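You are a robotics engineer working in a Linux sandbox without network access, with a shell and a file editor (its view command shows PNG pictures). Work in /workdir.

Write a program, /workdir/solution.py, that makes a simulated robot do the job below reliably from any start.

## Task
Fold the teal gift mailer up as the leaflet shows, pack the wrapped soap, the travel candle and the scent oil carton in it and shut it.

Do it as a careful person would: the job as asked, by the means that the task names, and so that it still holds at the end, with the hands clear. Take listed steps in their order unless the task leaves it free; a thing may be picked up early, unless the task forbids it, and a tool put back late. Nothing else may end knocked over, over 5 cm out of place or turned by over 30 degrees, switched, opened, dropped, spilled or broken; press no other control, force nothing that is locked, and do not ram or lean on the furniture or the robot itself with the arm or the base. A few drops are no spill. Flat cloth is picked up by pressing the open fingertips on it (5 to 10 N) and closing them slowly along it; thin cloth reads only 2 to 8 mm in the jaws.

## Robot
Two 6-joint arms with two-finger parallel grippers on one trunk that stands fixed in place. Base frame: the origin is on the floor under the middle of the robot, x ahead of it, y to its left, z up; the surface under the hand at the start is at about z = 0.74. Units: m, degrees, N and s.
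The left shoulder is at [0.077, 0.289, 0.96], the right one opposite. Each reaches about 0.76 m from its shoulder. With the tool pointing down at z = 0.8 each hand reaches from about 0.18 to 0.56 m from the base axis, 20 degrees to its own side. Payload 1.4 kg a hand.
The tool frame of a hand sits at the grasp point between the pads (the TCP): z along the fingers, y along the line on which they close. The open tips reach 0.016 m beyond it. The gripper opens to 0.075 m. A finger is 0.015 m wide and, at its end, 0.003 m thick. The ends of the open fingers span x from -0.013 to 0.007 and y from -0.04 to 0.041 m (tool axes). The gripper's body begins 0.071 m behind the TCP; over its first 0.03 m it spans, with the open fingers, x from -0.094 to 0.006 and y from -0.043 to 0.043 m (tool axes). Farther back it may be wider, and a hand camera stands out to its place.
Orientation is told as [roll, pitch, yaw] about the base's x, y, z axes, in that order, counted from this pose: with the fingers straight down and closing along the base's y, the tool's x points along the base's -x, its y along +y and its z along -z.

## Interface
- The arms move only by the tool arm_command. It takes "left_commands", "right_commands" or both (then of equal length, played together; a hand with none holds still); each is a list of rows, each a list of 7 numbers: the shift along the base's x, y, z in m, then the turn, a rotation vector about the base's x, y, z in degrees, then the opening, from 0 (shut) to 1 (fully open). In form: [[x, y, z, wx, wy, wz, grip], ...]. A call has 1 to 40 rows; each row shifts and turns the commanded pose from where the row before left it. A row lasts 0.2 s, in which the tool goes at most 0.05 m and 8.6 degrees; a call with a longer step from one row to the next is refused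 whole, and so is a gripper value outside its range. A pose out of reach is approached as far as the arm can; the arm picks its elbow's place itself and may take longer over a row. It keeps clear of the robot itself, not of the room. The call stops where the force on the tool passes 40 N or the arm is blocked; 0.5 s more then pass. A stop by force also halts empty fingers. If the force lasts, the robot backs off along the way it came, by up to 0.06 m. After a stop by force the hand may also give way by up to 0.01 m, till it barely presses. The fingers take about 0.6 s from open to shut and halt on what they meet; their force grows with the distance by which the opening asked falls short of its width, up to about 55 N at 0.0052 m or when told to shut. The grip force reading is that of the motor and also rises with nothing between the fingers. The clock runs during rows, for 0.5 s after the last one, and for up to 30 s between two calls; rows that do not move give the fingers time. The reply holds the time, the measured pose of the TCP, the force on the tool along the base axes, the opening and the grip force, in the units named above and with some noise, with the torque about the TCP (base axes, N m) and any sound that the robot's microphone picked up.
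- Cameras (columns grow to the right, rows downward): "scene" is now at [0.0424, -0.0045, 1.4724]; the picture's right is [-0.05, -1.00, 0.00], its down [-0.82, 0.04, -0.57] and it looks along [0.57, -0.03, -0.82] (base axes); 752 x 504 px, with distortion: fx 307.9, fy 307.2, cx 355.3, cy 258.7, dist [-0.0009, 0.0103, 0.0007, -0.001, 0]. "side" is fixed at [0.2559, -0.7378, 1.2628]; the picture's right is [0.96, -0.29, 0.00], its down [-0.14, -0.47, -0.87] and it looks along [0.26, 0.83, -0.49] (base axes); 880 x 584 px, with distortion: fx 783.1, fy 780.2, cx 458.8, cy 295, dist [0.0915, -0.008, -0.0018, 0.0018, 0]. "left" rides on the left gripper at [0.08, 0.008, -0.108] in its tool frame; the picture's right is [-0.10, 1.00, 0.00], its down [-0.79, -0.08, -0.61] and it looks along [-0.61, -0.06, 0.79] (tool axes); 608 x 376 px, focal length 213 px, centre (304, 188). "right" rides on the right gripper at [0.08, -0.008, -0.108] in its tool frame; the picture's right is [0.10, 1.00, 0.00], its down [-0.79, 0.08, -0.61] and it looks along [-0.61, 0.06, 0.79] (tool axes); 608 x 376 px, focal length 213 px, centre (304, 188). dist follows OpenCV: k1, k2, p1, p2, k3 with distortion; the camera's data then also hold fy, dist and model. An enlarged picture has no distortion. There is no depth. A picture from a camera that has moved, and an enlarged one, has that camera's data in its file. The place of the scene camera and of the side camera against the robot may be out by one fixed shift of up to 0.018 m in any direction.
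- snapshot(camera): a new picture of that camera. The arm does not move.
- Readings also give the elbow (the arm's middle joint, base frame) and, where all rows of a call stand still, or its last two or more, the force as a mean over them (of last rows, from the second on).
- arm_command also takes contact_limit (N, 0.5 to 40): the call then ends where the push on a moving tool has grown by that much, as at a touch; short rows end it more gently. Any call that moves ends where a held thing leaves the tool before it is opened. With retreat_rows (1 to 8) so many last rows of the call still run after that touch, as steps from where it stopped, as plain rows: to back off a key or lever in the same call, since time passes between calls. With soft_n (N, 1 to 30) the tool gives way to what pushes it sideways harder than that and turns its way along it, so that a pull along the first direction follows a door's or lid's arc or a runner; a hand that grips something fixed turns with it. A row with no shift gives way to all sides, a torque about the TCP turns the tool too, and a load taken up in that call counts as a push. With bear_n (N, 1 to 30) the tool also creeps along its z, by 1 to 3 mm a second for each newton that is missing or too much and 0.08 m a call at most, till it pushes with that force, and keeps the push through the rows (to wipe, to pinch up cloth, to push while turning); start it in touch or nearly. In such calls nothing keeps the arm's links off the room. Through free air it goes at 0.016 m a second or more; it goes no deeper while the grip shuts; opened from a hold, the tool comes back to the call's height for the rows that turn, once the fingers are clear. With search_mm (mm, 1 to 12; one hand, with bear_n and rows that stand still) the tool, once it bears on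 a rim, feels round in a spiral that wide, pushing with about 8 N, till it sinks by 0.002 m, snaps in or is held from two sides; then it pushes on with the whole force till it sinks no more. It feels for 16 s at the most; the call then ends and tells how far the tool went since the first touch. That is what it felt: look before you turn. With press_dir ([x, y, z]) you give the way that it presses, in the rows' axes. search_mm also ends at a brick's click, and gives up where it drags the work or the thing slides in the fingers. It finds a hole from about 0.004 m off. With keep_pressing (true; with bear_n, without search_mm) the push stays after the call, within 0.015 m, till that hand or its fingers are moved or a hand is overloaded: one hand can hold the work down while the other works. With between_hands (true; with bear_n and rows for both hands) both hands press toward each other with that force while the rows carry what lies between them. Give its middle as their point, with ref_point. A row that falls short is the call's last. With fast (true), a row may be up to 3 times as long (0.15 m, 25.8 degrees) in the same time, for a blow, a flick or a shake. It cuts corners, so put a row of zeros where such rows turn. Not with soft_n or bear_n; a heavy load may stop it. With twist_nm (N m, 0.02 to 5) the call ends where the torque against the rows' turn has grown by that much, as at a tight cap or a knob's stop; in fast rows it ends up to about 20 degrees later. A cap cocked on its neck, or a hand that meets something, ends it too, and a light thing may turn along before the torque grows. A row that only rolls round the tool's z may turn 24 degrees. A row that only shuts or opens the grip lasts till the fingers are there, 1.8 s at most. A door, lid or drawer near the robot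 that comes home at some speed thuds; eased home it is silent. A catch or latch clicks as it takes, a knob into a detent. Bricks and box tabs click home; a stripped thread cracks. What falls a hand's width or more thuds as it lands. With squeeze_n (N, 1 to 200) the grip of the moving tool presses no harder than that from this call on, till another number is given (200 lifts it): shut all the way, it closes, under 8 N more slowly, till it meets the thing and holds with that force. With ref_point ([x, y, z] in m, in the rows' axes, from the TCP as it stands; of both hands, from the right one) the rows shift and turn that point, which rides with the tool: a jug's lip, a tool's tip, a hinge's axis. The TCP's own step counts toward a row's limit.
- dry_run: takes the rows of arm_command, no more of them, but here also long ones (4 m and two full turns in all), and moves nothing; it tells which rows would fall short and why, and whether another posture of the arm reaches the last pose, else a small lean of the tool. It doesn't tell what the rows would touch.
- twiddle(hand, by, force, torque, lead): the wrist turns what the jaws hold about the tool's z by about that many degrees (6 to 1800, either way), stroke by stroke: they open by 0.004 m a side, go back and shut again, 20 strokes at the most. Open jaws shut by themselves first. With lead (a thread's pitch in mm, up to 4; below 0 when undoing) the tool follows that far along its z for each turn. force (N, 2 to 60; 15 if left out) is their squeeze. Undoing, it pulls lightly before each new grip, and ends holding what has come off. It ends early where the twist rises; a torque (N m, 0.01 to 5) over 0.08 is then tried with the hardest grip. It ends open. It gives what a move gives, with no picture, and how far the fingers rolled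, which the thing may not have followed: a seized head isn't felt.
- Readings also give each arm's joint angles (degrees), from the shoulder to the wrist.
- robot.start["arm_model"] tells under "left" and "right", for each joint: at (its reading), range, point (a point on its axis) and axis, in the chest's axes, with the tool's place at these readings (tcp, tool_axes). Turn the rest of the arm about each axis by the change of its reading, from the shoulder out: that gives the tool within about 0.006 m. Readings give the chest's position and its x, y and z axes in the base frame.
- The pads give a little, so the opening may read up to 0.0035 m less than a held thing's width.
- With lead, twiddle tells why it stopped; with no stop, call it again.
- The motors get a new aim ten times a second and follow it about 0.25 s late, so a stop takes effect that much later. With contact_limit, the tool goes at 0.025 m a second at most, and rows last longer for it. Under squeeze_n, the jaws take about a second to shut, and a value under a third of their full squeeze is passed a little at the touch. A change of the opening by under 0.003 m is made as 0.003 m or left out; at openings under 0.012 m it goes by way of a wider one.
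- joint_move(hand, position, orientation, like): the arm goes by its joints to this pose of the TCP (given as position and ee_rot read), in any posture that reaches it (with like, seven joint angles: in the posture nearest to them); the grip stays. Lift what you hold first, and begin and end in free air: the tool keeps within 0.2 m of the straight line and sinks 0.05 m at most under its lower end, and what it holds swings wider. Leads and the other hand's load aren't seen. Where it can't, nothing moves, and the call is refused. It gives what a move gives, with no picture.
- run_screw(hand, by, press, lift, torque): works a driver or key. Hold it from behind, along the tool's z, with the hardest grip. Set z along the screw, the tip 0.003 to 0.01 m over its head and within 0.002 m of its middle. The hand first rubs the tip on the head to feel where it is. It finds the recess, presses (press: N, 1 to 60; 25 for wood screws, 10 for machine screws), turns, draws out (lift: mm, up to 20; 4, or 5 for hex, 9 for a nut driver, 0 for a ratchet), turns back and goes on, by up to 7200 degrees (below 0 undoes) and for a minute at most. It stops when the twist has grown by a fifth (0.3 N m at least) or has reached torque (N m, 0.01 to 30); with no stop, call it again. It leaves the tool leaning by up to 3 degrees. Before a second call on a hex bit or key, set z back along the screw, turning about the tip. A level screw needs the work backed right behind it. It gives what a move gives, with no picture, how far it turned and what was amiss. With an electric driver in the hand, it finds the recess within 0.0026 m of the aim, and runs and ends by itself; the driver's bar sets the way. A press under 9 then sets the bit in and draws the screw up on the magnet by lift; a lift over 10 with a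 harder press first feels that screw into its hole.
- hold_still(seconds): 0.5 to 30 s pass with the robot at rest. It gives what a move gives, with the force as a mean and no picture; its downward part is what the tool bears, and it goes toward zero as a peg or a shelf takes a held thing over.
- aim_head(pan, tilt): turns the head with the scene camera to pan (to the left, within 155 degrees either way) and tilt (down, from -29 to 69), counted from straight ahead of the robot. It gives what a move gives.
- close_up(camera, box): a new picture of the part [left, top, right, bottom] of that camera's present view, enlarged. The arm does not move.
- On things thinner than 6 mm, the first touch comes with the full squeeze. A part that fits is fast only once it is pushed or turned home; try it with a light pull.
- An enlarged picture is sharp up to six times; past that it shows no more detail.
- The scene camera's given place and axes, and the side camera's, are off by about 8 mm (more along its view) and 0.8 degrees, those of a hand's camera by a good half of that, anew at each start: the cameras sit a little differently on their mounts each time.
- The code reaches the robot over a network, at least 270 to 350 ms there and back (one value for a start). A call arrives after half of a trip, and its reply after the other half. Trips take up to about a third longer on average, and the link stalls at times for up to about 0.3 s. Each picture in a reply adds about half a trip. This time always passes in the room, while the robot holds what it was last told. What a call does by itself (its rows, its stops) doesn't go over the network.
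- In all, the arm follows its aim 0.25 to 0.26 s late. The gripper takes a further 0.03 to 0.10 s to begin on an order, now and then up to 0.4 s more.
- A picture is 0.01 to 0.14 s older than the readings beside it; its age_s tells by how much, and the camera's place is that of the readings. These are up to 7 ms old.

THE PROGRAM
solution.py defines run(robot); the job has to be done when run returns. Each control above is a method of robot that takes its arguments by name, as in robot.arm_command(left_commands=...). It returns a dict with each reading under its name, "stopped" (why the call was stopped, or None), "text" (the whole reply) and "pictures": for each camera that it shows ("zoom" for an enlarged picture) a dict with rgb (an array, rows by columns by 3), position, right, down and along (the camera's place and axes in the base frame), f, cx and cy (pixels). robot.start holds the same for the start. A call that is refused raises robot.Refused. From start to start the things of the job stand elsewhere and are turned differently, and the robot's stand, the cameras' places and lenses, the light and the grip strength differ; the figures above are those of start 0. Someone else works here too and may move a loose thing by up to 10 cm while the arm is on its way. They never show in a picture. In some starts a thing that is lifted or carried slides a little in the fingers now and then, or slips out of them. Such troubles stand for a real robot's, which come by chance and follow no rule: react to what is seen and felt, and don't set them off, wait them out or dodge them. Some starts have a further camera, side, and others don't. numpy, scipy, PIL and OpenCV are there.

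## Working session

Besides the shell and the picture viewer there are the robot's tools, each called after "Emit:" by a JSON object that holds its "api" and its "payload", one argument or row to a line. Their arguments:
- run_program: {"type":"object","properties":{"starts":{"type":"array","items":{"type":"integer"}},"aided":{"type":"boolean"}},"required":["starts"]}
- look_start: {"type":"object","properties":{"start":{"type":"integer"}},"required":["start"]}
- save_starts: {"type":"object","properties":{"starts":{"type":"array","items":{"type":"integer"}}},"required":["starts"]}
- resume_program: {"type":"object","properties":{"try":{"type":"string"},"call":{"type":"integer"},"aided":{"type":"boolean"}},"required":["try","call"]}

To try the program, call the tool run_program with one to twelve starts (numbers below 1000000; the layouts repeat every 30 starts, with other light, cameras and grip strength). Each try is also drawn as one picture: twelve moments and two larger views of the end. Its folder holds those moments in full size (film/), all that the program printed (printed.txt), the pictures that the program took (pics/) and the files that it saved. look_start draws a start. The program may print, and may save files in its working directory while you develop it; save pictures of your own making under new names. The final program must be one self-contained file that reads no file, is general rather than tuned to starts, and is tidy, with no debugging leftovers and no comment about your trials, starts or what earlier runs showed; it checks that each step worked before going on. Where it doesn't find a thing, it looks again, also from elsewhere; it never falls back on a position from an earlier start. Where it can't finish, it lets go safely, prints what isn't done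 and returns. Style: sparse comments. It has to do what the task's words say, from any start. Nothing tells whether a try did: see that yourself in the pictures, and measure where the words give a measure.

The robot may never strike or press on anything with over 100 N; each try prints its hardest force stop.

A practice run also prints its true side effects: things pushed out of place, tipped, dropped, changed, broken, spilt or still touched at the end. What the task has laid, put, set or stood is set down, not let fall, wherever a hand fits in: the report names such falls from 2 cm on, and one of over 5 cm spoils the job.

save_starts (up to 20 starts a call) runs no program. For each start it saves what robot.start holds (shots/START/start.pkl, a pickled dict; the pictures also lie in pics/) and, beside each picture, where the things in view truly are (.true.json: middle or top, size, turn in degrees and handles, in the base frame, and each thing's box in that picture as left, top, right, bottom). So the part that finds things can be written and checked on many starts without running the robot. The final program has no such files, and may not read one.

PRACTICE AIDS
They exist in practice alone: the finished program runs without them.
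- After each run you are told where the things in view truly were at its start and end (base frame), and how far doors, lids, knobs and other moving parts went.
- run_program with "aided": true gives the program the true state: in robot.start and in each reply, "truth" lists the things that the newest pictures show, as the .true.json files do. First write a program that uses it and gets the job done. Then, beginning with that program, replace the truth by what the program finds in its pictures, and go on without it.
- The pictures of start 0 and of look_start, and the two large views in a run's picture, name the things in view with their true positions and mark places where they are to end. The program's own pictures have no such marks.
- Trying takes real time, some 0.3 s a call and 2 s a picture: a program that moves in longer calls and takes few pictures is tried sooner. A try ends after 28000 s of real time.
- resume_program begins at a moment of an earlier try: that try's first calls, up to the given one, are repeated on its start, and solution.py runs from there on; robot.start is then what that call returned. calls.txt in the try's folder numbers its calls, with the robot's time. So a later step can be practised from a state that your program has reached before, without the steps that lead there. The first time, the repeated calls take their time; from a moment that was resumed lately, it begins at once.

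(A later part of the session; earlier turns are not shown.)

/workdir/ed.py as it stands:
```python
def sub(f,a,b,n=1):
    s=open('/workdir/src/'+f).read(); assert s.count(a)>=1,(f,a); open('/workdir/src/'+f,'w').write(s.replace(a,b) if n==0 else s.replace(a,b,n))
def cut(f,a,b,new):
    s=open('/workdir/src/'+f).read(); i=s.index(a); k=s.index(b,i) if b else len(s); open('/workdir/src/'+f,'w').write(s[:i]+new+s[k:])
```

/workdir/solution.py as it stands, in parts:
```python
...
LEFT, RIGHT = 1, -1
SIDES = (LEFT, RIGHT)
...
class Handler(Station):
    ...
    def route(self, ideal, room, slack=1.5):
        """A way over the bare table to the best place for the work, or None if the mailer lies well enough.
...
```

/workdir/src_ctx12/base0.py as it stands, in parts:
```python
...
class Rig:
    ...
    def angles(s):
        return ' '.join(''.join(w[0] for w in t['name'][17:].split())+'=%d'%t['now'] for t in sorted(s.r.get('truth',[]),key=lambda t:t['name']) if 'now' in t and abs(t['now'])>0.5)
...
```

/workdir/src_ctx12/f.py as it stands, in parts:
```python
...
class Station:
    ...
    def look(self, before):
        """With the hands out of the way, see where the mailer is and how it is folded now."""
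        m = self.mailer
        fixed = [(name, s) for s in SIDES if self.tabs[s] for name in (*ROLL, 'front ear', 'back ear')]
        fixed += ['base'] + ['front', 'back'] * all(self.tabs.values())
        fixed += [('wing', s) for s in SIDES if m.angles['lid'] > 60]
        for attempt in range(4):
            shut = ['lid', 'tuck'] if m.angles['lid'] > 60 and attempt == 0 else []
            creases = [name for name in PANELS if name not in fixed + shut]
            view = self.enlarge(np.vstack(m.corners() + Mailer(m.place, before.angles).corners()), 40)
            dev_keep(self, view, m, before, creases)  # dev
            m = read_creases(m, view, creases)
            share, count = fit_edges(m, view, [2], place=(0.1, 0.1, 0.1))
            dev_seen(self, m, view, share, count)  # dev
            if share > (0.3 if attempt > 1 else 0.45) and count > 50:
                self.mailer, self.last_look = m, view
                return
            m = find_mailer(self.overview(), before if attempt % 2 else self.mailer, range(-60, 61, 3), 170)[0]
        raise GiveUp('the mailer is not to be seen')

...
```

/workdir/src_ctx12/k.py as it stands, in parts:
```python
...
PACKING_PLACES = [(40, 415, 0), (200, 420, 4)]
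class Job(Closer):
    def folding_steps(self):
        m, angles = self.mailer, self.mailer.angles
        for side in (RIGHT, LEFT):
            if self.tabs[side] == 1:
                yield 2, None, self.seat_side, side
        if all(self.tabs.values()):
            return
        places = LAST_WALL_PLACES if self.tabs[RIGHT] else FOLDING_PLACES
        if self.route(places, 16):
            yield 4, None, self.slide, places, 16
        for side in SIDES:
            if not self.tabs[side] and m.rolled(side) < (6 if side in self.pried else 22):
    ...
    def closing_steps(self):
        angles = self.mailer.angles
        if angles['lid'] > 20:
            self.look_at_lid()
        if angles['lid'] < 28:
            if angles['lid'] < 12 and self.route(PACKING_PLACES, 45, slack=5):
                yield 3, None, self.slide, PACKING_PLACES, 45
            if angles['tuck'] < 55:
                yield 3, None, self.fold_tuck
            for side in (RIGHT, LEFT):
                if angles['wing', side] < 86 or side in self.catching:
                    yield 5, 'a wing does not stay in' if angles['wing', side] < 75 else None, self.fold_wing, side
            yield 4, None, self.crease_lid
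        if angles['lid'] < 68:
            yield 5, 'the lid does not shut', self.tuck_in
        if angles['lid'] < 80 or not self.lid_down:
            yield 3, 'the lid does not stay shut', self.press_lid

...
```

Emit:
{"api": "resume_program", "payload": {
  "try": "063_start6",
  "call": 351,
  "aided": true
}}

```text
start 6: the program ran to its end; ended at 1066 s after 132 calls; force stops 0; side effects: none; picture: runs/080_start6/film.png
truly, at the start (base frame, m): teal gift mailer middle [0.383, 0.332, 0.741], turned -63.0 degrees; wrapped soap middle [0.345, -0.182, 0.759], turned -21.0 degrees; teal gift mailer inside top [0.387, 0.334, 0.743], turned -63.0 degrees; travel candle middle [0.384, -0.101, 0.761], turned -24.0 degrees; scent oil carton middle [0.412, -0.02, 0.761], turned -29.0 degrees; teal gift mailer front wall middle [0.311, 0.295, 0.741], turned to 0.0 degrees (shut 90.0, open 0.0); teal gift mailer right front ear middle [0.363, 0.194, 0.741], turned to -0.0 degrees (shut 90.0, open 0.0); teal gift mailer right outer wall middle [0.438, 0.224, 0.741], turned to -0.0 degrees (shut 90.0, open 0.0); teal gift mailer right wall top middle [0.452, 0.197, 0.741], turned to 0.0 degrees (shut 90.0, open 0.0); teal gift mailer back wall middle [0.456, 0.369, 0.741], turned to -0.0 degrees (shut 90.0, open 0.0); teal gift mailer left front ear middle [0.261, 0.397, 0.741], turned to -0.0 degrees (shut 90.0, open 0.0); teal gift mailer right back ear middle [0.506, 0.267, 0.741], turned to 0.0 degrees (shut 90.0, open 0.0); teal gift mailer right inner wall middle [0.466, 0.17, 0.741], turned to 0.0 degrees (shut 90.0, open 0.0); teal gift mailer left outer wall middle [0.329, 0.44, 0.741], turned to -0.0 degrees (shut 90.0,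 open 0.0); teal gift mailer left wall top middle [0.315, 0.467, 0.741], turned to 0.0 degrees (shut 90.0, open 0.0); teal gift mailer left back ear middle [0.404, 0.469, 0.741], turned to 0.0 degrees (shut 90.0, open 0.0)
truly, at the end (base frame, m): teal gift mailer middle [0.432, 0.181, 0.741], turned -90.0 degrees; wrapped soap middle [0.429, 0.139, 0.753], turned 1.0 degrees; teal gift mailer inside top [0.436, 0.181, 0.743], turned -90.0 degrees; travel candle middle [0.446, 0.195, 0.755], turned -57.0 degrees; scent oil carton middle [0.43, 0.236, 0.755], turned 1.0 degrees; teal gift mailer left front ear middle [0.402, 0.271, 0.768], turned to 89.5 degrees (shut 90.0, open 0.0); teal gift mailer left wall top middle [0.433, 0.271, 0.797], turned to 84.3 degrees (shut 90.0, open 0.0); teal gift mailer left outer wall middle [0.433, 0.275, 0.769], turned to 89.5 degrees (shut 90.0, open 0.0); teal gift mailer left inner wall middle [0.433, 0.268, 0.77], turned to 94.9 degrees (shut 90.0, open 0.0); teal gift mailer left lid wing middle [0.483, 0.26, 0.853], turned to 97.8 degrees (shut 90.0, open 0.0); teal gift mailer front wall middle [0.378, 0.182, 0.769], turned to 89.7 degrees (shut 90.0, open 0.0); teal gift mailer tuck flap middle [0.497, 0.181, 0.913], turned to 64.8 degrees (shut 90.0, open 0.0); teal gift mailer lid middle [0.501, 0.181, 0.847], turned to -14.9 degrees (shut 90.0, open 0.0); teal gift mailer back wall middle [0.487, 0.181, 0.769], turned to 89.2 degrees (shut 90.0, open 0.0); gift goods board middle [0.381, -0.102, 0.744], turned -24.0 degrees; teal gift mailer right front ear middle [0.401, 0.091, 0.768], turned to 89.5 degrees (shut 90.0, open 0.0)
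truly, parts that move: teal gift mailer front wall turns from 90 (shut) to 0 (open) degrees: 0 at the start, 0 to 89.7 on the way, 89.7 at the end; teal gift mailer right front ear turns from 90 (shut) to 0 (open) degrees: -0 at the start, -0 to 90 on the way, 89.5 at the end; teal gift mailer right outer wall turns from 90 (shut) to 0 (open) degrees: -0 at the start, -0 to 90.4 on the way, 89.6 at the end; teal gift mailer right wall top turns from 90 (shut) to 0 (open) degrees: 0 at the start, 0 to 79.9 on the way, 79.9 at the end; teal gift mailer back wall turns from 90 (shut) to 0 (open) degrees: -0 at the start, -0 to 89.6 on the way, 89.2 at the end; teal gift mailer left front ear turns from 90 (shut) to 0 (open) degrees: -0 at the start, -0 to 90 on the way, 89.5 at the end; teal gift mailer right back ear turns from 90 (shut) to 0 (open) degrees: 0 at the start, 0 to 90 on the way, 89.5 at the end; teal gift mailer right inner wall turns from 90 (shut) to 0 (open) degrees: 0 at the start, 0 to 99.3 on the way, 99.2 at the end
4.] F[-2.6 -0.4  0.6] | Lwi=49 | [423. 186.   5.] 
    gap 0 extra [-0.6  1.   0.6] lag [-3.6  0.5 -0.6] l:[ 37.  97. 115.] F[-3.5 -0.6  0.9] | Lwi=66 | [423. 186.   5.] 
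    gap 0 extra [-1.5  0.3  0. ] lag [-8.8 -6.2 -5. ] l:[ 41.  89. 120.] F[-2.5 -2.1 -0.2] | Lwi=69 | [423. 186.   5.] 
    gap 0 extra [-1.7  0.2  0. ] lag [-1.9 -0.5 -0.1] l:[ 34.  84. 115.] F[-2.1 -2.  -0.4] | Lwi=80 | [423. 185.   5.] 
    gap 0 extra [-0.7  1.   0.7] lag [9.5 7.3 6. ] l:[ 28.  61. 109.] F[-0.6 -0.4 -0.3] | Lwi=111 Rou=90 | [423. 185.   5.] 
    gap 0 extra [-0.   1.8  1.1] lag [5.9 6.8 3.6] l:[ 32.  61. 112.] F[-0.6  0.9  0.4] | lid=-18 Lwi=112 | [424. 185.   5.] 
    gap 0 extra [-0.1  2.1  1.1] lag [-0.9  2.8 -0.1] l:[ 39.  65. 116.] F[-0.6  1.3  1.2] | lid=-17 Lwi=116 | [424. 185.   5.] 
    gap 0 extra [-1.3  1.3  0.5] lag [-10.2  -7.3  -4.8] l:[ 60.  64. 118.] F[-0.6 -0.   0.1] | Lwi=119 | [432. 181.   0.] 
    gap 0 extra [-1.7  1.   0.6] lag [-3.7 -2.3  0.6] l:[ 53.  59. 112.] F[-1.6  0.3  0.4] | Lwi=123 | [432. 181.   0.] 
    gap 0 extra [-1.6  0.7  1. ] lag [ 1.  -3.   3.4] l:[ 61.  53. 106.] F[ 0.9 -0.9 -0.7] | Lwi=137 | [432. 181.   0.] 
    gap 0 extra [-1.8  0.3  1. ] lag [-1.9 -3.8 -0. ] l:[ 74.  51. 105.] F[ 1.1 -0.5 -0.7] | lid=-19 Lwi=152 | [432. 181.   0.] 
  peak l:[ 74.  51. 105.] F[ 1.1 -0.5 -0.7] r:[-11. -89.  61.] F[ -0.1  -0.3 -16.3] |  | [432. 181.   0.] 
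  look 461 [422.9 199.   -0.2] 0.76/289 Lwi=84 | off [-9.1 18.  -0.2] Lto 80!=84 Lin 100!=95
== fold_wing2 call 461 t=1026
  landed 0.9 r:[-11. -89.  61.] F[ 0.2  0.7 -1. ] | lid=-15 Lwi=84 |  
  bearing r:[-11. -86.  62.] F[ -0.6  -1.1 -15.2] |  |  
    gap 0 extra [0.1 0.1 0.1] lag [0.8 1.2 0.7] l:[ 31.  82. 115.] F[-0.3 -0.3 -0.2] | Lwi=103 | [432. 181.   0.] 
    gap 0 extra [0.1 0.4 0. ] lag [ 0.5  2.2 -0.5] l:[ 37.  66. 116.] F[-0.2 -0.3 -0.3] | Lwi=125 | [432. 181.   0.] 
    gap 0 extra [0.1 0.5 0. ] lag [-0.2  1.4  0.2] l:[ 50.  55. 113.] F[ 0.4 -0.2 -0.4] | lid=-16 Lwi=146 | [432. 181.   0.] 
    gap 0 extra [-0.1  0.3 -0. ] lag [-2.2 -2.3 -0.5] l:[ 64.  53. 109.] F[ 1.5 -0.6 -1.2] | lid=-22 Lwi=159 | [432. 181.   0.] 
    gap 0 extra [-0.2 -0.1  0.1] lag [-0.6 -3.6  1.3] l:[ 72.  51. 104.] F[ 1.9 -0.7 -1.5] | back=88 lid=-24 Lwi=172 | [432. 181.   0.] 
  peak l:[ 72.  51. 104.] F[ 1.9 -0.7 -1.5] r:[-11. -86.  61.] F[ -0.6  -1.  -15.3] |  | [432. 181.   0.] 
  look 483 [422.9 198.9  -0.2] 0.76/290 Lwi=97 | off [-9.1 17.9 -0.2] Lto 80!=84 Lin 100!=95
== crease_lid1 call 483 t=1065
```

```bash
cd /workdir && cut -c1-150 runs/080_start6/printed.txt | grep -v "landed" | sed -n '8,36p'
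```

```text
== fold_wing-1 call 370 t=908
  bearing l:[-11.  89.  62.] F[  0.    0.1 -16.5] |  |  
    gap 0 extra [ 0.6 -0.1  0.8] lag [ 5.  -1.3  7.6] r:[  66. -119.   97.] F[-1.4  0.2  0.9] | Rwi=12 | [424. 186.   5.] 
    gap 0 extra [ 0.9 -0.1  1.6] lag [3.3 0.  6.7] r:[  67. -121.   98.] F[-1.5 -0.   2.1] | Rwi=9 | [423. 186.   5.] 
    gap 0 extra [ 0.9 -0.3  1.5] lag [-0.3 -1.3 -0.5] r:[  71. -119.  106.] F[-1.2  0.1  2.1] | Rwi=7 | [423. 186.   5.] 
    gap 0 extra [-0.  -0.3  0.6] lag [-8.2 -0.2 -7.9] r:[  64. -118.  117.] F[-2.5  0.   2. ] | Rwi=14 | [423. 186.   4.] 
    gap 0 extra [-0.8 -0.3 -0. ] lag [-7.6  0.4 -6.3] r:[  63. -119.  115.] F[-3.7 -0.1  1.5] |  | [423. 186.   4.] 
    gap 0 extra [-1.3  0.  -0.1] lag [-4.2  2.8 -0.4] r:[  60. -121.  109.] F[-3.6  0.8  0.9] | Lou=90 Rwi=18 | [423. 186.   4.] 
    gap 0 extra [-0.4 -1.   0.5] lag [ 8.3 -9.5  5.1] r:[  34. -101.  107.] F[-3.6 -0.6  2.4] | Rwi=67 | [424. 186.   5.] 
    gap 0 extra [ 0.2 -1.6  1. ] lag [ 5.8 -5.6  5.3] r:[  36. -105.  107.] F[-3.  -1.3  2.6] | Rwi=63 | [423. 186.   5.] 
    gap 0 extra [ 0.4 -1.9  1.4] lag [ 1.6 -2.1  2.9] r:[  40. -109.  109.] F[-2.7 -1.1  2.7] | Rwi=59 | [423. 186.   5.] 
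    gap 0 extra [-0.2 -1.7  1.2] lag [-5.5  1.8 -1.5] r:[  39. -100.  116.] F[-3.1 -0.7  3.2] | Lou=90 Rwi=67 | [423. 186.   4.] 
    gap 0 extra [-0.7 -1.5  1. ] lag [-4.6  1.2 -1.6] r:[ 38. -99. 116.] F[-3.1  0.1  2.7] | lid=-10 | [423. 186.   4.] 
    gap 0 extra [-1.6 -0.8  0.5] lag [-8.5  6.5 -4.7] r:[ 41. -90. 120.] F[-0.7  2.5  0.3] | Rwi=87 | [423. 187.   5.] 
    gap 0 extra [-1.  -1.6  0.3] lag [ 5.7 -7.3 -1.5] r:[ 26. -76. 117.] F[-0.9  0.8  0.6] | lid=-13 Lou=90 Rwi=110 | [423. 187.   5.] 
    gap 0 extra [-0.5 -2.2  0.3] lag [ 4.2 -5.6 -0.6] r:[ 28. -77. 116.] F[-1.1 -0.3  0.8] |  | [423. 187.   5.] 
    gap 0 extra [-0.7 -1.8  0.7] lag [-1.5  4.1  3.4] r:[ 39. -72. 112.] F[-0.2  0.3  0.5] | lid=-15 Rwi=121 | [424. 187.   5.] 
    gap 0 extra [-1.  -1.6  0.6] lag [-2.3  1.6 -0.3] r:[ 40. -70. 116.] F[-0.5  0.2  0.9] | Rwi=123 | [424. 187.   5.] 
    gap 0 extra [-1.1 -1.3  0.6] lag [-1.7  2.4 -0.2] r:[ 51. -59. 113.] F[ 0.7  0.7 -0.1] | lid=-18 Rwi=143 | [424. 187.   5.] 
    gap 0 extra [-1.4 -1.1  0.6] lag [-2.3  2.4 -0.2] r:[ 64. -53. 109.] F[ 0.9  0.1 -0.3] | back=88 lid=-21 Rwi=160 | [424. 187.   5.] 
    gap 0 extra [-1.5 -0.8  0.7] lag [-0.6  2.7  1.3] r:[ 72. -50. 104.] F[ 1.6  0.2 -0.8] | lid=-24 Rwi=172 | [424. 187.   5.] 
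  peak r:[ 72. -50. 104.] F[ 1.6  0.2 -0.8] l:[-11.  89.  61.] F[  0.2  -0.1 -17.3] |  | [424. 187.   5.] 
  look 420 [414.4 204.1   4.8] 0.73/268 Rwi=95 | off [-9.6 18.1 -0.2] Lto 80!=84 Lin 100!=95
== fold_wing1 call 420 t=970
  bearing r:[-11. -86.  63.] F[ -0.5  -1.1 -15.4] |  |  
    gap 0 extra [0.3 0.4 0.5] lag [2.4 4.  4.8] l:[ 68. 117. 100.] F[-2.3  1.1  0.6] | Lwi=21 | [424. 186.   5.] 
    gap 0 extra [0.4 0.7 0.9] lag [1.2 2.2 3.2] l:[ 69. 118. 102.] F[-1.7  1.   0.9] | Lwi=19 | [424. 186.   5.] 
    gap 0 extra [0.1 0.8 0.8] lag [-2.5  1.  -0.6] l:[ 58. 117. 109.] F[-3.   0.3  0.9] | Lwi=28 Rou=90 | [424. 186.   5.] 
    gap 0 extra [-0.2  0.9  0.6] lag [-2.6  1.  -1.7] l:[ 45. 110. 114.] F[-2.6 -0.4  0.6] | Lwi=49 | [423. 186.   5.] 
```

```bash
cd /workdir && python3 - <<'E'
from ed import *
cut('k.py',"        if angles['lid'] < 28:\n            if angles['lid'] < 12","            for side in (RIGHT, LEFT):\n                if angles['wing'",'''        if angles['lid'] < 12 and self.route(PACKING_PLACES, 45, slack=5):
            yield 3, None, self.slide, PACKING_PLACES, 45
        if angles['tuck'] < 55 and angles['lid'] + angles['tuck'] < 95:
            yield 3, None, self.fold_tuck
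        if angles['lid'] < 28:
''')
sub('k.py',"if angles['lid'] < 68:","if angles['lid'] < 61:")
sub('f.py',"for s in SIDES if m.angles['lid'] > 60]","for s in SIDES if m.angles['lid'] > 35]")
E
sh mk.sh </dev/null; cat s.py; tail -5 solution.py; cat src/h.py
```

```text
built
import sys,glob,re
for d in sorted(glob.glob(f'runs/{sys.argv[1]}*')):
    L=open(d+'/printed.txt').read().splitlines(); out=[]
    for l in L:
        if l.startswith('=='): w=l.split(); out.append(f'{w[1]}@{w[3]}')
        elif 'HALTED' in l: out.append('['+l.strip()[7:70]+']')
        elif l.startswith(('Not done','The mailer','END','GIVEUP','Trace')) or 'Error' in l: out.append('\n   '+l[:170])
        elif l.startswith('   posture'): out.append('<p'+l.split()[-1]+'>')
    print(d[5:],' '.join(out),'t=',(re.findall(r't=(\d+)',' '.join(L)) or [0])[-1])
    except Exception as e: pass

def dev_end(j):
    if j.mailer is not None: ck(j,'end')
    if j.robot.truth: print('END',fmt(true_angles(j)))
# ---------------------------------------------------------------- making the box

# How the hand stands (lean back, lean aside, roll) at each angle of an ear, stroke by stroke.
FRONT_STROKE = [(-30, 15, 35, -60), (30, 22, 40, -60), (90, 15, 40, -60), (150, 3, 40, -60)]
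FIRST_BACK_STROKE = [(-20, 12, 45, 0), (50, 20, 45, 0), (90, 20, 45, 8)]
LAST_BACK_STROKE = [(90, 35, 42, -90), (125, 32, 35, -90)]


def locked(side):
    """The creases that a finished side wall fixes."""
    return {(name, side): angle for name, angle in {**ROLL, 'front ear': 90, 'back ear': 90}.items()} | {'front': 88, 'back': 88}


class Builder(Handler):
    def __init__(self, robot):
        super().__init__(robot)
        self.pried = set()

    def pry_front(self):
        rot = self.stance(LEFT, [(0, a, -90) for a in (0, 12, -12)], (-80, 50), 27)
        self.pry(LEFT, 'front', (-108.7, 50), 60, rot, 32 if self.mailer.angles['front'] < 4 else 40)

    def scoop(self, point, roll=15.0, force=(0, 0, 0)):
        """The open left hand, lying low, with its lower fingertip at a point."""
        rot = self.mailer.rot @ slant(LEFT, 25, 22) @ turn(EZ, roll)
        return Way(point + rot[:, 1] * FULL_GAP / 2 * np.sign(rot[2, 1]), rot, FULL_GAP, force)

    def raise_back(self):
        """Pressing the bent front flap flat tips the rest of the blank up, and a finger gets under the lid."""
        m, hands = self.mailer, self.hands
        spot, rot = m.at(-88, -30, CARD), self.stance(RIGHT, [(20, -35, 90), (30, -40, 90)], (-88, -30), 8)
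        self.travel(RIGHT, pressing(spot + (10 + 40 * sin(m.angles['front'])) * EZ, rot))
        self.untouched = False
        hands.move({RIGHT: [pressing(spot, rot), pressing(spot, rot, 8)]}, step=8)
        self.travel(LEFT, self.scoop(m.at(120, 165, 17)), height=150)
        hands.move({LEFT: [self.scoop(m.at(145, 110, 17)), self.scoop(m.at(157, 85, 25))]}, step=15)
        tr(self, 'under', LEFT, RIGHT, fresh=True)  # dev
        self.lift_off(RIGHT)
        self.hold(RIGHT, (-25, -30), [(30, -35, 90), (35, -40, 90)], 16)

        def at(angle):
            normal = m.way(-sin(angle), 0, cos(angle))
            return self.scoop(m.at(54 + 104 * cos(angle), 85, 104 * sin(angle)), 0.55 * angle + 7, 2 * normal)

        hands.move({LEFT: [at(a) for a in (30, 50, 70, 90)]}, step=15, rest=1)
        tr(self, 'raised', LEFT, RIGHT, fresh=True)  # dev
        hands.move({LEFT: [at(a) for a in (75, 60, 45, 30)] + [at(30).but(m.way(-25, 100, 30), force=0 * EZ)]}, step=20)
        self.lift_off(RIGHT, height=15)
        m.angles['back'] = 40

    def before_front(self, rest):
        """The left fingertip's path on the outside of the front wall."""
        m = self.mailer
        rot = self.stance(LEFT, [(b, 20, -90) for b in (30, 25, 20, 15)], (-112, 42))
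        lean = np.degrees(np.arctan2(rot[:, 2] @ m.way(1, 0, 0), -rot[2, 2]))

        def at(angle, extra=0.0, clear=0.0):
            radius = np.interp(angle, (15, 45, 100, 140), (47, 45, 45, 43))
            clear += (54.6 - radius) * np.tan(np.radians(np.clip(100 - lean - angle, 0, 60)))
            push = (moment('front', angle, rest) + 27 * max(0, angle - 134)) / radius
            draw = push * np.interp(angle, (30, 70), (0.7, 0))
            return behind(m.folded({'front': angle}), 'front', (-54.1 - radius, 42), rot, push + extra, draw, clear)

        start = at(rest, clear=6)
        start.tip[2] = max(start.tip[2], TABLE + jut(rot, -EZ) + 2)
        self.travel(LEFT, start.but(m.way(-6, 0, 0)))
        return at

    def fold_front(self, peak=154):
        self.hold(RIGHT, (20, -35), [(10, -45, 0), (18, -45, 0), (25, -45, 0)], 22)
        rest = self.mailer.angles['front']
        at = self.before_front(rest)
        self.sweep(LEFT, at, [*np.linspace(rest, 130, int((130 - rest) / 20) + 2), (130 + peak) / 2, peak])
        tr(self, 'peak', LEFT, RIGHT, fresh=True)  # dev
        self.hands.move({LEFT: [at(a) for a in (140, 130, 115, 100)] + [at(88, 0, 12)]}, step=15)
        self.lift_off(LEFT, height=50)
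        self.lift_off(RIGHT, height=60)
        self.mailer.angles['front'] = rest_after(peak)

    def behind_lid(self, angle, extra=0.0, rest=999.0, slid=0.0):
        """The left fingertip behind the lid, with the back wall at this angle; slid takes it down onto the wall."""
        m, radius = self.mailer, 106 - 63 * slid
        toward, rise = np.interp(angle, (60, 110), (25, 10)), np.interp(angle, (60, 110), (22, 33)) + 27 * slid
        push = (moment('back', angle, rest) + 27 * max(0, angle - 134)) / radius
        return behind(m.folded({'back': angle}), 'back', (54.1 + radius, 76 - 14 * slid),
                      m.rot @ slant(LEFT, toward, rise), push + extra)

    def reach_behind_lid(self):
        start = self.behind_lid(self.mailer.angles['back'] - 14)
        self.travel(LEFT, start.but(-90 * start.rot[:, 2]))
        self.untouched = False
        self.hands.move({LEFT: start}, step=20)

    def fold_back(self, peak=152):
        m, rest = self.mailer, self.mailer.angles['back']
        self.hold(RIGHT, (-15, -122), [(0, -40, 0), (10, -45, 0)], 22)
        self.reach_behind_lid()
        self.sweep(LEFT, lambda a, extra: self.behind_lid(a, extra, rest), np.linspace(rest, 126, 4), most=1)
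        self.hands.move({LEFT: [self.behind_lid(124, 0, 68, k) for k in (0.25, 0.5, 0.75, 1)]}, step=12, rest=1)
        self.sweep(LEFT, lambda a, extra: self.behind_lid(a, extra, 68, 1), [124, 134, (134 + peak) / 2, peak])
        tr(self, 'peak', LEFT, RIGHT, fresh=True)  # dev
        ways = [self.behind_lid(a, 0, 86, 1) for a in (140, 130, 115, 100, 85)]
        self.hands.move({LEFT: ways + [ways[-1].but(m.way(25, 0, 0)), ways[-1].but(m.way(25, 120, 60))]}, step=18)
        self.lift_off(RIGHT)
        m.angles['back'] = rest_after(peak)

    def stroke_ear(self, name, stroke, peak):
        m, side = self.mailer, name[1]
        rest, (angles, *leans) = m.angles[name], np.array(stroke).T

        def at(angle, rest, clear=0.0):
            back, aside, roll = (np.interp(angle, angles, lean) for lean in leans)
            point = (71 * np.sign(PANELS[name].outline[0, 0]), 126 * side)
            return behind(m.folded({name: angle}), name, point, m.rot @ posture(back, side * aside, side * roll),
                          moment(name, angle, rest) / 36, 0, clear)

        start, after = at(min(rest, 75) - 8, rest, clear=10), max(rest, rest_after(peak))
        self.travel(side, start.but(m.way(0, 45 * side, 45)), height=70)
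        self.untouched = False
        self.hands.move({side: [start] + [at(a, rest) for a in np.arange(peak, rest - 8, -12)[::-1]]}, step=15, rest=1)
        tr(self, f'ear {peak:.0f}', side, fresh=True)  # dev
        ways = [at(after + k * (peak - after), after, c) for k, c in ((0.7, 0), (0.4, 2), (0.1, 6), (-0.1, 10))]
        self.hands.move({side: ways + [ways[-1].but(m.way(0, 55 * side, 55))]}, step=20)
        m.angles[name] = after

    def hold_panel(self, side):
        self.hold(side, (0, 125 * side), [(b, a * side, -90 * side) for b, a in ((15, 25), (20, 40))], 20)

    def fold_ears(self, side, least=82):
        angles, front, back = self.mailer.angles, ('front ear', side), ('back ear', side)
        if angles['outer', -side] < 20:
            self.hold_panel(-side)
        else:
            self.grip_wall(-side, 12)
        if angles[back] < 25:
            self.stroke_ear(back, FIRST_BACK_STROKE, 86)
        if angles[front] < least:
            self.stroke_ear(front, FRONT_STROKE, 164)
        if angles[back] < least:
            self.stroke_ear(back, LAST_BACK_STROKE, 164)
        self.withdraw(-side)

    def square_walls(self):
        """Nudge the front and back wall upright, so that the ears lie under the side walls' tops."""
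        m = self.mailer
        self.hold_panel(RIGHT)
        self.reach_behind_lid()
        ways = [self.behind_lid(a, 0, 78) for a in (80, 90, 98, 98, 88, 76, 68)]
        self.hands.move({LEFT: ways + [ways[-1].but(m.way(0, 120, 30))]}, step=15)
        self.hands.move({LEFT: Way(m.at(-110, 200, 130), m.rot @ posture(20, 20, -90))})
        at = self.before_front(m.angles['front'])
        self.hands.move({LEFT: [at(85), at(96, 1), at(96, 1), at(88), at(78, 0, 10)]}, step=8)
        self.lift_off(LEFT, RIGHT, height=50)
        m.angles.update(front=85, back=85)

    def pry_side(self, side, top=35):
        """Lift the free edge of a side panel. Beside a raised lid, the hand has to lean and keep to the front."""
        m, name = self.mailer, ('inner', side)
        edges = ({27: (-10, 208.8), 21: (-27, 211.2), 34: (-10, 208.8), 15: (-32, 211.2)} if m.angles['back'] > 25
                 else {lean: (0, 208.8) for lean in (8, -3, 18, 28, -14)})

        def margin(option):
            hand, lean = option
            return min(self.hands.arms[hand].margin(pressing(
                m.at(edges[lean][0], y * side, z), m.rot @ turn(PANELS[name].axis, rock) @ posture(lean), 27))
                for y, z, rock in ((178, 9, 0), (174, 20, top)))

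        hand, lean = first_fit([(hand, lean) for lean in edges for hand in (side, -side)], margin)
        self.pry(hand, name, edges[lean] * vec(1, side), 60, m.rot @ posture(lean), top)
        m.angles[name] = 12
        self.pried.add(side)

    def rolling(self, side, angle, lean):
        """The finger that rolls a side wall over. The angle is that of the inner wall against the table."""
        m = self.mailer
        outer, top, inner = ((name, side) for name in ('outer', 'top', 'inner'))
        first = m.angles[top] + m.angles[inner]
        wall = np.clip(angle - first - np.interp(angle - first, (0, 30), (0, 15)), m.angles[outer], 90)
        strip = np.clip(angle - wall - m.angles[inner] - 10, m.angles[top], 80)
        shape = m.folded({outer: wall, top: strip, inner: angle - wall - strip})
        reach = np.interp(angle, (min(first, 30), 55), (38, 17))
        rot = m.rot @ posture(np.interp(angle, (55, 110), (15, lean)), side * np.interp(angle, (55, 110, 170), (45, 25, 0)))
        way = behind(shape, inner, (0, (155.1 + reach) * side), rot)
        push = np.interp(angle, (115, 130), (1.4, 4.6))
        gap = np.interp(angle, (115, 150), (0, 1)) * max(0, 110 - side * m.local(way.tip)[1])
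        return way.but(side * gap / 2 * rot[:, 1], gap=gap,
                       force=push * m.way(0, -side * sin(min(angle, 180)), cos(min(angle, 180))))

    def astride(self, side, lean, gap, height, down=0.0, clear=0.0):
        """Open jaws on both sides of a side wall, the outer finger close to it."""
        m = self.mailer
        return Way(m.at(0, side * (94.6 + clear - gap / 2), height), m.rot @ posture(lean), gap, -down * EZ)

    def shearing(self, side, lean, tilt, along=-5.0, height=17.0, squeeze=36.0):
        """Jaws shut on a side wall and tilted toward the box, which drives the inner wall down."""
        m = self.mailer
        rot = m.rot @ turn(EX, side * tilt) @ posture(lean)
        return Way(m.at(along, 85 * side, height) + side * rot[:, 1] * (4.5 * cos(tilt) + 20 * sin(tilt)), rot, 0,
                   -16 * EZ, m.way(side * squeeze * 35 * min(1, tilt / 3), 0, 0))

    def wall_lean(self, side):
        return self.easiest(side, (27, 33, 39), lambda b: [self.shearing(side, b, tilt) for tilt in (0, 17)])

    def hold_base(self, side):
        """Bear on the base, with the hand leaning between the front wall and the lid."""
        m = self.mailer
        spots = [(m.at(75 * sin(back) / cos(back) - 46, 56 * side, CARD), m.rot @ posture(back, aside * side))
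                 for back, aside in ((23, 15), (19, 17), (15, 20), (32, 20))]
        self.press({side: self.easiest(side, spots, lambda spot: [pressing(*spot, 18)])}, 18)

    def shear_home(self, side, lean, squeeze):
        """With the jaws astride a rolled wall: reach down, pinch it, drive the tabs into their slots and let go."""
        m, hands, others = self.mailer, self.hands, self.hands.clicks - self.tabs[side]
        down, self.untouched = 1.0, False
        for _ in range(4):
            hands.move({side: self.astride(side, lean, 32, 21, down)}, step=6, rest=1)
            tr(self, f'down {down:.1f} {hands.gap(side):.1f}', side, fresh=True)  # dev
            high = m.local(hands.tip(side))[2] - 21
            if high < 4:
                break
            down += 0.25 * high
        try:
            hands.move({side: [self.astride(side, lean, gap, 21, 1) for gap in (28, 24, 20, 16)]}, step=6)
            hands.move({side: self.astride(side, lean, 9, 21, 1).but(gap=0)}, squeeze_n=squeeze, rest=5)
            along, _, height = m.local(hands.tip(side))
            tr(self, f'pinched {hands.gap(side):.1f}', side, fresh=True)  # dev
            if not 6 < hands.gap(side) < 14:
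                raise Halted('the side wall is not in the jaws')
            m.angles.update(locked(side))
            if hands.tip(-side)[2] < TABLE + 50:
                self.park(-side)
            for tilt in (0, 9, 14, 18, 22):
                hands.move({side: self.shearing(side, lean, tilt, along, height, squeeze)}, step=5, rest=1)
                tr(self, f'tilt {tilt} {hands.gap(side):.1f}', side, fresh=True)  # dev
                if hands.clicks - others >= 2:
                    break
        finally:
            self.tabs[side] = hands.clicks - others
        if not self.tabs[side]:
            # A wall that has not locked springs against the jaws, and would take the box up with them.
            tilt = 0
            hands.move({side: self.shearing(side, lean, 0, along, height).but(force=-3 * EZ)}, step=5)
            self.hold_base(-side)
        loose = self.shearing(side, lean, tilt, along, height, 0).but(force=-2 * EZ)
        hands.move({side: [loose.but(gap=gap) for gap in (0, 14 + tilt, 18 + tilt)] + [
            self.astride(side, lean, *step) for step in ((36, 30, 0, 6), (44, 60, 0, 12), (60, 125, 0, 15))]},
            step=12, squeeze_n=200)

    def roll_over(self, side, lean):
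        """Get a fingertip under the pried edge and roll the side panel up and over."""
        m, hands, first = self.mailer, self.hands, self.mailer.rolled(side)
        start = self.rolling(side, first, lean).but(force=0 * EZ)
        if first < 30:
            start.tip = m.at(0, 197 * side, jut(start.rot, -EZ))
            outside = start.but(m.way(0, 22 * side, 0))
            self.travel(side, outside.but(7 * EZ))
            hands.move({side: outside.but(-6 * EZ)}, step=6, rest=1)
            say('   table', hands.tip(side)[2] - start.tip[2])  # dev
            start.tip[2] = outside.tip[2] = min(hands.tip(side)[2], start.tip[2] + 5) + 2.5
            hands.move({side: [outside.but(4 * EZ), outside, start]}, step=10)
            tr(self, 'under', side)  # dev
        else:
            self.travel(side, start.but(m.way(0, 25 * side * sin(first), -25 * cos(first))), height=130)
            hands.move({side: start}, step=10)
        self.pried.discard(side)
        hands.move({side: [self.rolling(side, a, lean) for a in np.arange(195, first + 4, -7.8)[::-1]]}, step=15)
        tr(self, 'rolled', side, fresh=True)  # dev
        if m.local(hands.tip(side))[2] < 43:
            raise Halted('the side panel has not come along')

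    def roll_again(self, side, lean):
        """Raise a curled side panel that has sprung back with the outer finger, and bend it in with the inner one."""
        m, first = self.mailer, self.mailer.angles['outer', side]

        def at(wall, tilt, gap, down=0.0, clear=0.0):
            rot = m.rot @ turn(EX, -side * tilt) @ posture(lean * (1 - tilt / 100))
            way = behind(m.folded({('outer', side): wall}), ('outer', side), (0, 136 * side), rot, 2 * (not clear), 0, clear)
            return way.but(-side * gap / 2 * rot[:, 1], gap=gap, force=way.force - down * EZ)

        start = at(first, 47, 75, clear=10)
        self.travel(side, start.but(-60 * start.rot[:, 2]), height=150)
        self.hands.move({side: [start] + [at(a, 47, np.interp(a, (60, 90), (75, 62))) for a in np.linspace(first, 90, 5)]
                         + [at(90, 30, 50, 1), at(90, 15, 42, 3), at(90, 5, 38, 4)]}, step=10)

    def roll_side(self, side):
        m, lean = self.mailer, self.wall_lean(side)
        self.hold_base(-side)
        if m.angles['top', side] + m.angles['inner', side] < 65:
            self.roll_over(side, lean)
            self.hands.move({side: self.astride(side, lean, 36, 44, 2, 8)}, step=5)
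        else:
            self.roll_again(side, lean)
        tr(self, 'bent', side, fresh=True)  # dev
        self.hands.move({side: self.astride(side, lean, 33, 33, 2, 1)}, step=5)
        self.shear_home(side, lean, 36)

    def seat_side(self, side):
        """Another go at the tabs of a wall that stands but has not clicked home."""
        lean = self.wall_lean(side)
        self.travel(side, self.astride(side, lean, 32, 80, 0, 10), height=110)
        self.hands.move({side: self.astride(side, lean, 32, 30, 0, 10)}, step=12)
        self.shear_home(side, lean, 55)
```

Emit:
{"api": "run_program", "payload": {
  "starts": [66,74,72,64,85,84,65,62,68,73,76,83],
  "aided": true
}}

```text
start 66: the program ran to its end; ended at 744 s after 313 calls; force stops 1, the hardest at 40 N; side effects: gift mailer right side is still touched; gift mailer right inner is still touched; picture: runs/081_start66/film.png
truly, at the start (base frame, m): teal gift mailer middle [0.383, 0.332, 0.741], turned -63.0 degrees; wrapped soap middle [0.345, -0.182, 0.759], turned -21.0 degrees; teal gift mailer inside top [0.387, 0.334, 0.743], turned -63.0 degrees; travel candle middle [0.384, -0.101, 0.761], turned -24.0 degrees; scent oil carton middle [0.412, -0.02, 0.761], turned -29.0 degrees; teal gift mailer front wall middle [0.311, 0.295, 0.741], turned to 0.0 degrees (shut 90.0, open 0.0); teal gift mailer right front ear middle [0.363, 0.194, 0.741], turned to -0.0 degrees (shut 90.0, open 0.0); teal gift mailer right outer wall middle [0.438, 0.224, 0.741], turned to -0.0 degrees (shut 90.0, open 0.0); teal gift mailer right wall top middle [0.452, 0.197, 0.741], turned to 0.0 degrees (shut 90.0, open 0.0); teal gift mailer left front ear middle [0.261, 0.397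, 0.741], turned to -0.0 degrees (shut 90.0, open 0.0); teal gift mailer right inner wall middle [0.466, 0.17, 0.741], turned to 0.0 degrees (shut 90.0, open 0.0); teal gift mailer back wall middle [0.456, 0.369, 0.741], turned to -0.0 degrees (shut 90.0, open 0.0); teal gift mailer right back ear middle [0.506, 0.267, 0.741], turned to 0.0 degrees (shut 90.0, open 0.0); teal gift mailer left outer wall middle [0.329, 0.44, 0.741], turned to -0.0 degrees (shut 90.0, open 0.0); teal gift mailer left wall top middle [0.315, 0.467, 0.741], turned to 0.0 degrees (shut 90.0, open 0.0); teal gift mailer left back ear middle [0.404, 0.469, 0.741], turned to 0.0 degrees (shut 90.0, open 0.0)
truly, at the end (base frame, m): teal gift mailer middle [0.258, -0.344, 0.893], turned -86.0 degrees; wrapped soap middle [0.345, -0.182, 0.759], turned -21.0 degrees; teal gift mailer inside top [0.262, -0.344, 0.892], turned -86.0 degrees; travel candle middle [0.384, -0.101, 0.761], turned -24.0 degrees; scent oil carton middle [0.412, -0.02, 0.761], turned -29.0 degrees; teal gift mailer right front ear middle [0.254, -0.429, 0.947], turned to 89.4 degrees (shut 90.0, open 0.0); teal gift mailer right outer wall middle [0.28, -0.433, 0.927], turned to 89.4 degrees (shut 90.0, open 0.0); teal gift mailer right inner wall middle [0.281, -0.424, 0.928], turned to 103.2 degrees (shut 90.0, open 0.0); teal gift mailer right wall top middle [0.297, -0.426, 0.949], turned to 71.4 degrees (shut 90.0, open 0.0); teal gift mailer right back ear middle [0.308, -0.43, 0.907], turned to 89.4 degrees (shut 90.0, open 0.0); teal gift mailer front wall middle [0.228, -0.339, 0.949], turned to 83.1 degrees (shut 90.0, open 0.0); teal gift mailer back wall middle [0.321, -0.341, 0.881], turned to 82.7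 degrees (shut 90.0, open 0.0); teal gift mailer right lid wing middle [0.384, -0.431, 0.95], turned to 0.0 degrees (shut 90.0, open 0.0); teal gift mailer lid middle [0.376, -0.331, 0.937], turned to -1.6 degrees (shut 90.0, open 0.0); teal gift mailer tuck flap middle [0.43, -0.321, 0.991], turned to -0.0 degrees (shut 90.0, open 0.0); teal gift mailer left front ear middle [0.211, -0.229, 0.939], turned to -24.6 degrees (shut 90.0, open 0.0)
truly, parts that move: teal gift mailer front wall turns from 90 (shut) to 0 (open) degrees: 0 at the start, 0 to 155.1 on the way, 83.1 at the end; teal gift mailer right front ear turns from 90 (shut) to 0 (open) degrees: -0 at the start, -56.2 to 167.9 on the way, 89.4 at the end; teal gift mailer right outer wall turns from 90 (shut) to 0 (open) degrees: -0 at the start, -0.1 to 90.6 on the way, 89.4 at the end; teal gift mailer right wall top turns from 90 (shut) to 0 (open) degrees: 0 at the start, 0 to 97.8 on the way, 71.4 at the end; teal gift mailer left front ear turns from 90 (shut) to 0 (open) degrees: -0 at the start, -56.2 to -0 on the way, -24.6 at the end; teal gift mailer right inner wall turns from 90 (shut) to 0 (open) degrees: 0 at the start, 0 to 115.1 on the way, 103.2 at the end; teal gift mailer back wall turns from 90 (shut) to 0 (open) degrees: -0 at the start, -0 to 149 on the way, 82.7 at the end; teal gift mailer right back ear turns from 90 (shut) to 0 (open) degrees: 0 at the start, -27.7 to 165.2 on the way, 89.4 at the end
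lt 18 17.3 r:[ -4. -83.  10.] F[ -0.3  -6.3 -11.1] |  | [412. 224.  14.] 
  tilt 22 18.7 r:[  0. -84.  11.] F[-0.7 -6.2 -9.7] | Rto=72 Rin=108 | [412. 224.  14.] 
  look 276 [393.6 237.5  15. ] 0.83/262 front=80 lid=-0 Lto=8 Lin=8 Rfrea=90 Rou=89 Rto=85 Rin=101 | off [-4.4 12.5 -1. ] Lto 8!=0 Lin 8!=13 Lwi 8!=11 Rto 85!=70
== seat_side-1 call 276 t=669
  down 1.0 31.5 r:[ -7. -83.   8.] F[-1.  -1.   2.3] | back=84 Rto=70 | [398. 225.  16.] 
  pinched 8.5 r:[ -6. -88.   8.] F[-1.2 -1.1  2.4] | Rin=111 | [394. 229.  17.] 
  tilt 0 8.5 r:[-10. -85.   8.] F[  0.4  -0.8 -16.2] |  | [392. 226.  17.] 
  tilt 9 10.0 r:[ -8. -82.   9.] F[ -1.8  -9.8 -10.3] | Rto=74 Rin=107 | [395. 227.  18.] 
  tilt 14 11.2 r:[ -6. -79.  15.] F[ -0.9  -9.7 -11. ] |  | [396. 232.  18.] 
  tilt 18 12.0 r:[ -3. -71.  14.] F[ -1.7 -10.9  -9.1] | Lfrea=-42 | [398. 240.  17.] 
  tilt 22 13.2 r:[  1. -67.  17.] F[ -1.3 -10.8  -8.9] | Lfrea=-49 | [399. 244.  17.] 
  ! 298 arm_command stopped in row 2 (left hand): the force on the tool passed its limit at 40 N (the readings are from after the stop); the commanded pose is now the measured one []
   HALTED stopped in row 2 (left hand): the force on the tool passed its limit at 40 N (the readings are from after the stop); the commanded pose is now the measured one
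  ! 300 arm_command stopped in row 7 (right hand): the held thing left the tool; the commanded pose is now the measured one []
  look 304 [352. 224.  24.] 0.00/0 front=72 back=96 lid=24 tuck=6 Lfrea=18 Lbaea=114 Lou=108 Lto=72 Lin=102 Lwi=-18 Rou=96 Rto=0 Rin=-6 Rwi=114 | off [ 94. 568.  20.] front 72!=83 back 96!=83 lid 24!=-2 tuck 6!=-0 Lfrea 18!=-25 Rou 96!=89 Rto 0!=71 Rin -6!=103 Rwi 114!=0
  look 306 [572.1 288.   57.7] 0.00/0 front=60 lid=36 Lfrea=-6 Lbaea=66 Lou=72 Lto=96 Lin=80 Lwi=8 Rou=120 Rto=80 Rin=100 Rwi=1 | off [313.1 632.   53.7] front 60!=83 back 94!=83 lid 36!=-2 tuck 5!=-0 Lfrea -6!=-25 Rou 120!=89 Rto 80!=71 Rin 100!=103
  look 308 [580.2 264.3  53.7] 0.00/0 tuck=0 Lfrea=-18 Lwi=-6 Rto=84 | off [321.2 608.3  49.7] front 60!=83 back 96!=83 lid 36!=-2 Lfrea -18!=-25 Rou 120!=89 Rto 84!=71
  look 310 [570.6 284.9  58.8] 0.00/0 Lfrea=-6 Lwi=6 Rto=80 | off [311.6 628.9  54.8] front 60!=83 back 94!=83 lid 36!=-2 Lfrea -6!=-25 Rou 120!=89 Rto 80!=71 Rin 100!=103
Not done: the mailer is not folded, not packed, not shut (the mailer is not to be seen).
== end call 313 t=744
END front=83 back=83 Lfrea=-25 Lbaea=-9 Lou=7 Lin=10 Lwi=11 Rfrea=89 Rbaea=89 Rou=89 Rto=71 Rin=103

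start 74: the program ran to its end; ended at 1203 s after 534 calls; force stops 1, the hardest at 40 N; side effects: none; picture: runs/081_start74/film.png
truly, at the start (base frame, m): teal gift mailer middle [0.284, 0.31, 0.741], turned -82.0 degrees; wrapped soap middle [0.442, -0.076, 0.759], turned 136.0 degrees; teal gift mailer inside top [0.287, 0.31, 0.743], turned -82.0 degrees; travel candle middle [0.374, -0.135, 0.761], turned 133.0 degrees; scent oil carton middle [0.317, -0.198, 0.761], turned 128.0 degrees; teal gift mailer right outer wall middle [0.3, 0.19, 0.741], turned to -0.0 degrees (shut 90.0, open 0.0); teal gift mailer right back ear middle [0.379, 0.208, 0.741], turned to 0.0 degrees (shut 90.0, open 0.0); teal gift mailer right wall top middle [0.304, 0.159, 0.741], turned to 0.0 degrees (shut 90.0, open 0.0); teal gift mailer back wall middle [0.364, 0.321, 0.741], turned to -0.0 degrees (shut 90.0, open 0.0); teal gift mailer right front ear middle [0.22, 0.186, 0.741], turned to -0.0 degrees (shut 90.0, open 0.0); teal gift mailer right inner wall middle [0.309, 0.129, 0.741], turned to 0.0 degrees (shut 90.0, open 0.0); teal gift mailer front wall middle [0.203, 0.298, 0.741], turned to 0.0 degrees (shut 90.0, open 0.0); teal gift mailer right lid wing middle [0.458, 0.231, 0.741], turned to 0.0 degrees (shut 90.0, open 0.0); teal gift mailer lid middle [0.443, 0.332, 0.741], turned to -0.0 degrees (shut 90.0, open 0.0); teal gift mailer left outer wall middle [0.267, 0.43, 0.741], turned to -0.0 degrees (shut 90.0, open 0.0); teal gift mailer left back ear middle [0.347, 0.433, 0.741], turned to 0.0 degrees (shut 90.0, open 0.0)
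truly, at the end (base frame, m): teal gift mailer middle [0.424, 0.122, 0.741], turned -88.0 degrees; wrapped soap middle [0.421, 0.078, 0.753], turned -177.0 degrees; teal gift mailer inside top [0.428, 0.122, 0.743], turned -88.0 degrees; travel candle middle [0.44, 0.133, 0.755], turned 105.0 degrees; scent oil carton middle [0.417, 0.174, 0.755], turned -176.0 degrees; teal gift mailer left front ear middle [0.39, 0.211, 0.768], turned to 89.5 degrees (shut 90.0, open 0.0); teal gift mailer left wall top middle [0.42, 0.212, 0.797], turned to 81.3 degrees (shut 90.0, open 0.0); teal gift mailer left outer wall middle [0.42, 0.215, 0.769], turned to 89.6 degrees (shut 90.0, open 0.0); teal gift mailer left inner wall middle [0.421, 0.208, 0.771], turned to 97.9 degrees (shut 90.0, open 0.0); teal gift mailer left lid wing middle [0.421, 0.203, 0.774], turned to 92.8 degrees (shut 90.0, open 0.0); teal gift mailer left back ear middle [0.45, 0.213, 0.767], turned to 89.5 degrees (shut 90.0, open 0.0); gift goods board middle [0.377, -0.147, 0.744], turned 131.0 degrees; teal gift mailer front wall middle [0.37, 0.12, 0.769], turned to 89.3 degrees (shut 90.0, open 0.0); teal gift mailer tuck flap middle [0.373, 0.12, 0.768], turned to 88.2 degrees (shut 90.0, open 0.0); teal gift mailer lid middle [0.424, 0.122, 0.794], turned to 91.3 degrees (shut 90.0, open 0.0); teal gift mailer back wall middle [0.477, 0.124, 0.769], turned to 91.2 degrees (shut 90.0, open 0.0)
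truly, parts that move: teal gift mailer right outer wall turns from 90 (shut) to 0 (open) degrees: -0 at the start, -0.1 to 90.7 on the way, 89.5 at the end; teal gift mailer right back ear turns from 90 (shut) to 0 (open) degrees: 0 at the start, -28.5 to 164.2 on the way, 89.5 at the end; teal gift mailer right wall top turns from 90 (shut) to 0 (open) degrees: 0 at the start, 0 to 97.2 on the way, 83.7 at the end; teal gift mailer back wall turns from 90 (shut) to 0 (open) degrees: -0 at the start, -0.1 to 149.4 on the way, 91.2 at the end; teal gift mailer right front ear turns from 90 (shut) to 0 (open) degrees: -0 at the start, -39.2 to 164.7 on the way, 89.5 at the end; teal gift mailer right inner wall turns from 90 (shut) to 0 (open) degrees: 0 at the start, -0.1 to 110.8 on the way, 95.6 at the end; teal gift mailer front wall turns from 90 (shut) to 0 (open) degrees: 0 at the start, 0 to 150.3 on the way, 89.3 at the end; teal gift mailer right lid wing turns from 90 (shut) to 0 (open) degrees: 0 at the start, 0 to 172 on the way, 92.1 at the end
422. 120.   2.] 
  tuck 2.3 r:[116. -27. 137.] F[ 2.3  0.6 -2. ] | back=84 lid=-34 tuck=121 | [423. 120.   2.] 
  eased r:[ 79. -26. 163.] F[-2.6 -2.3  0.9] | back=89 lid=-17 tuck=67 | [423. 120.   2.] 
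  look 396 [425.4 135.3   1.8] 0.81/268 lid=-13 tuck=64 | off [ 2.4 15.3 -0.2] 
== fold_wing-1 call 396 t=953
  landed -0.2 l:[-11.  90.  62.] F[ 1.6 -1.6 -2.8] | lid=-15 tuck=66 |  
  bearing l:[-10.  91.  62.] F[  0.1  -0.5 -16.8] |  |  
  peak r:[ 73. -51. 102.] F[-0.4 -1.   0.3] l:[-10.  91.  61.] F[  0.1  -0.6 -16.9] | lid=-21 Rwi=24 | [422. 121.   2.] 
  look 427 [424.5 135.8   1.3] 0.79/256 Rwi=39 | off [ 2.5 14.8 -0.7] 
== fold_wing-2 call 427 t=1004
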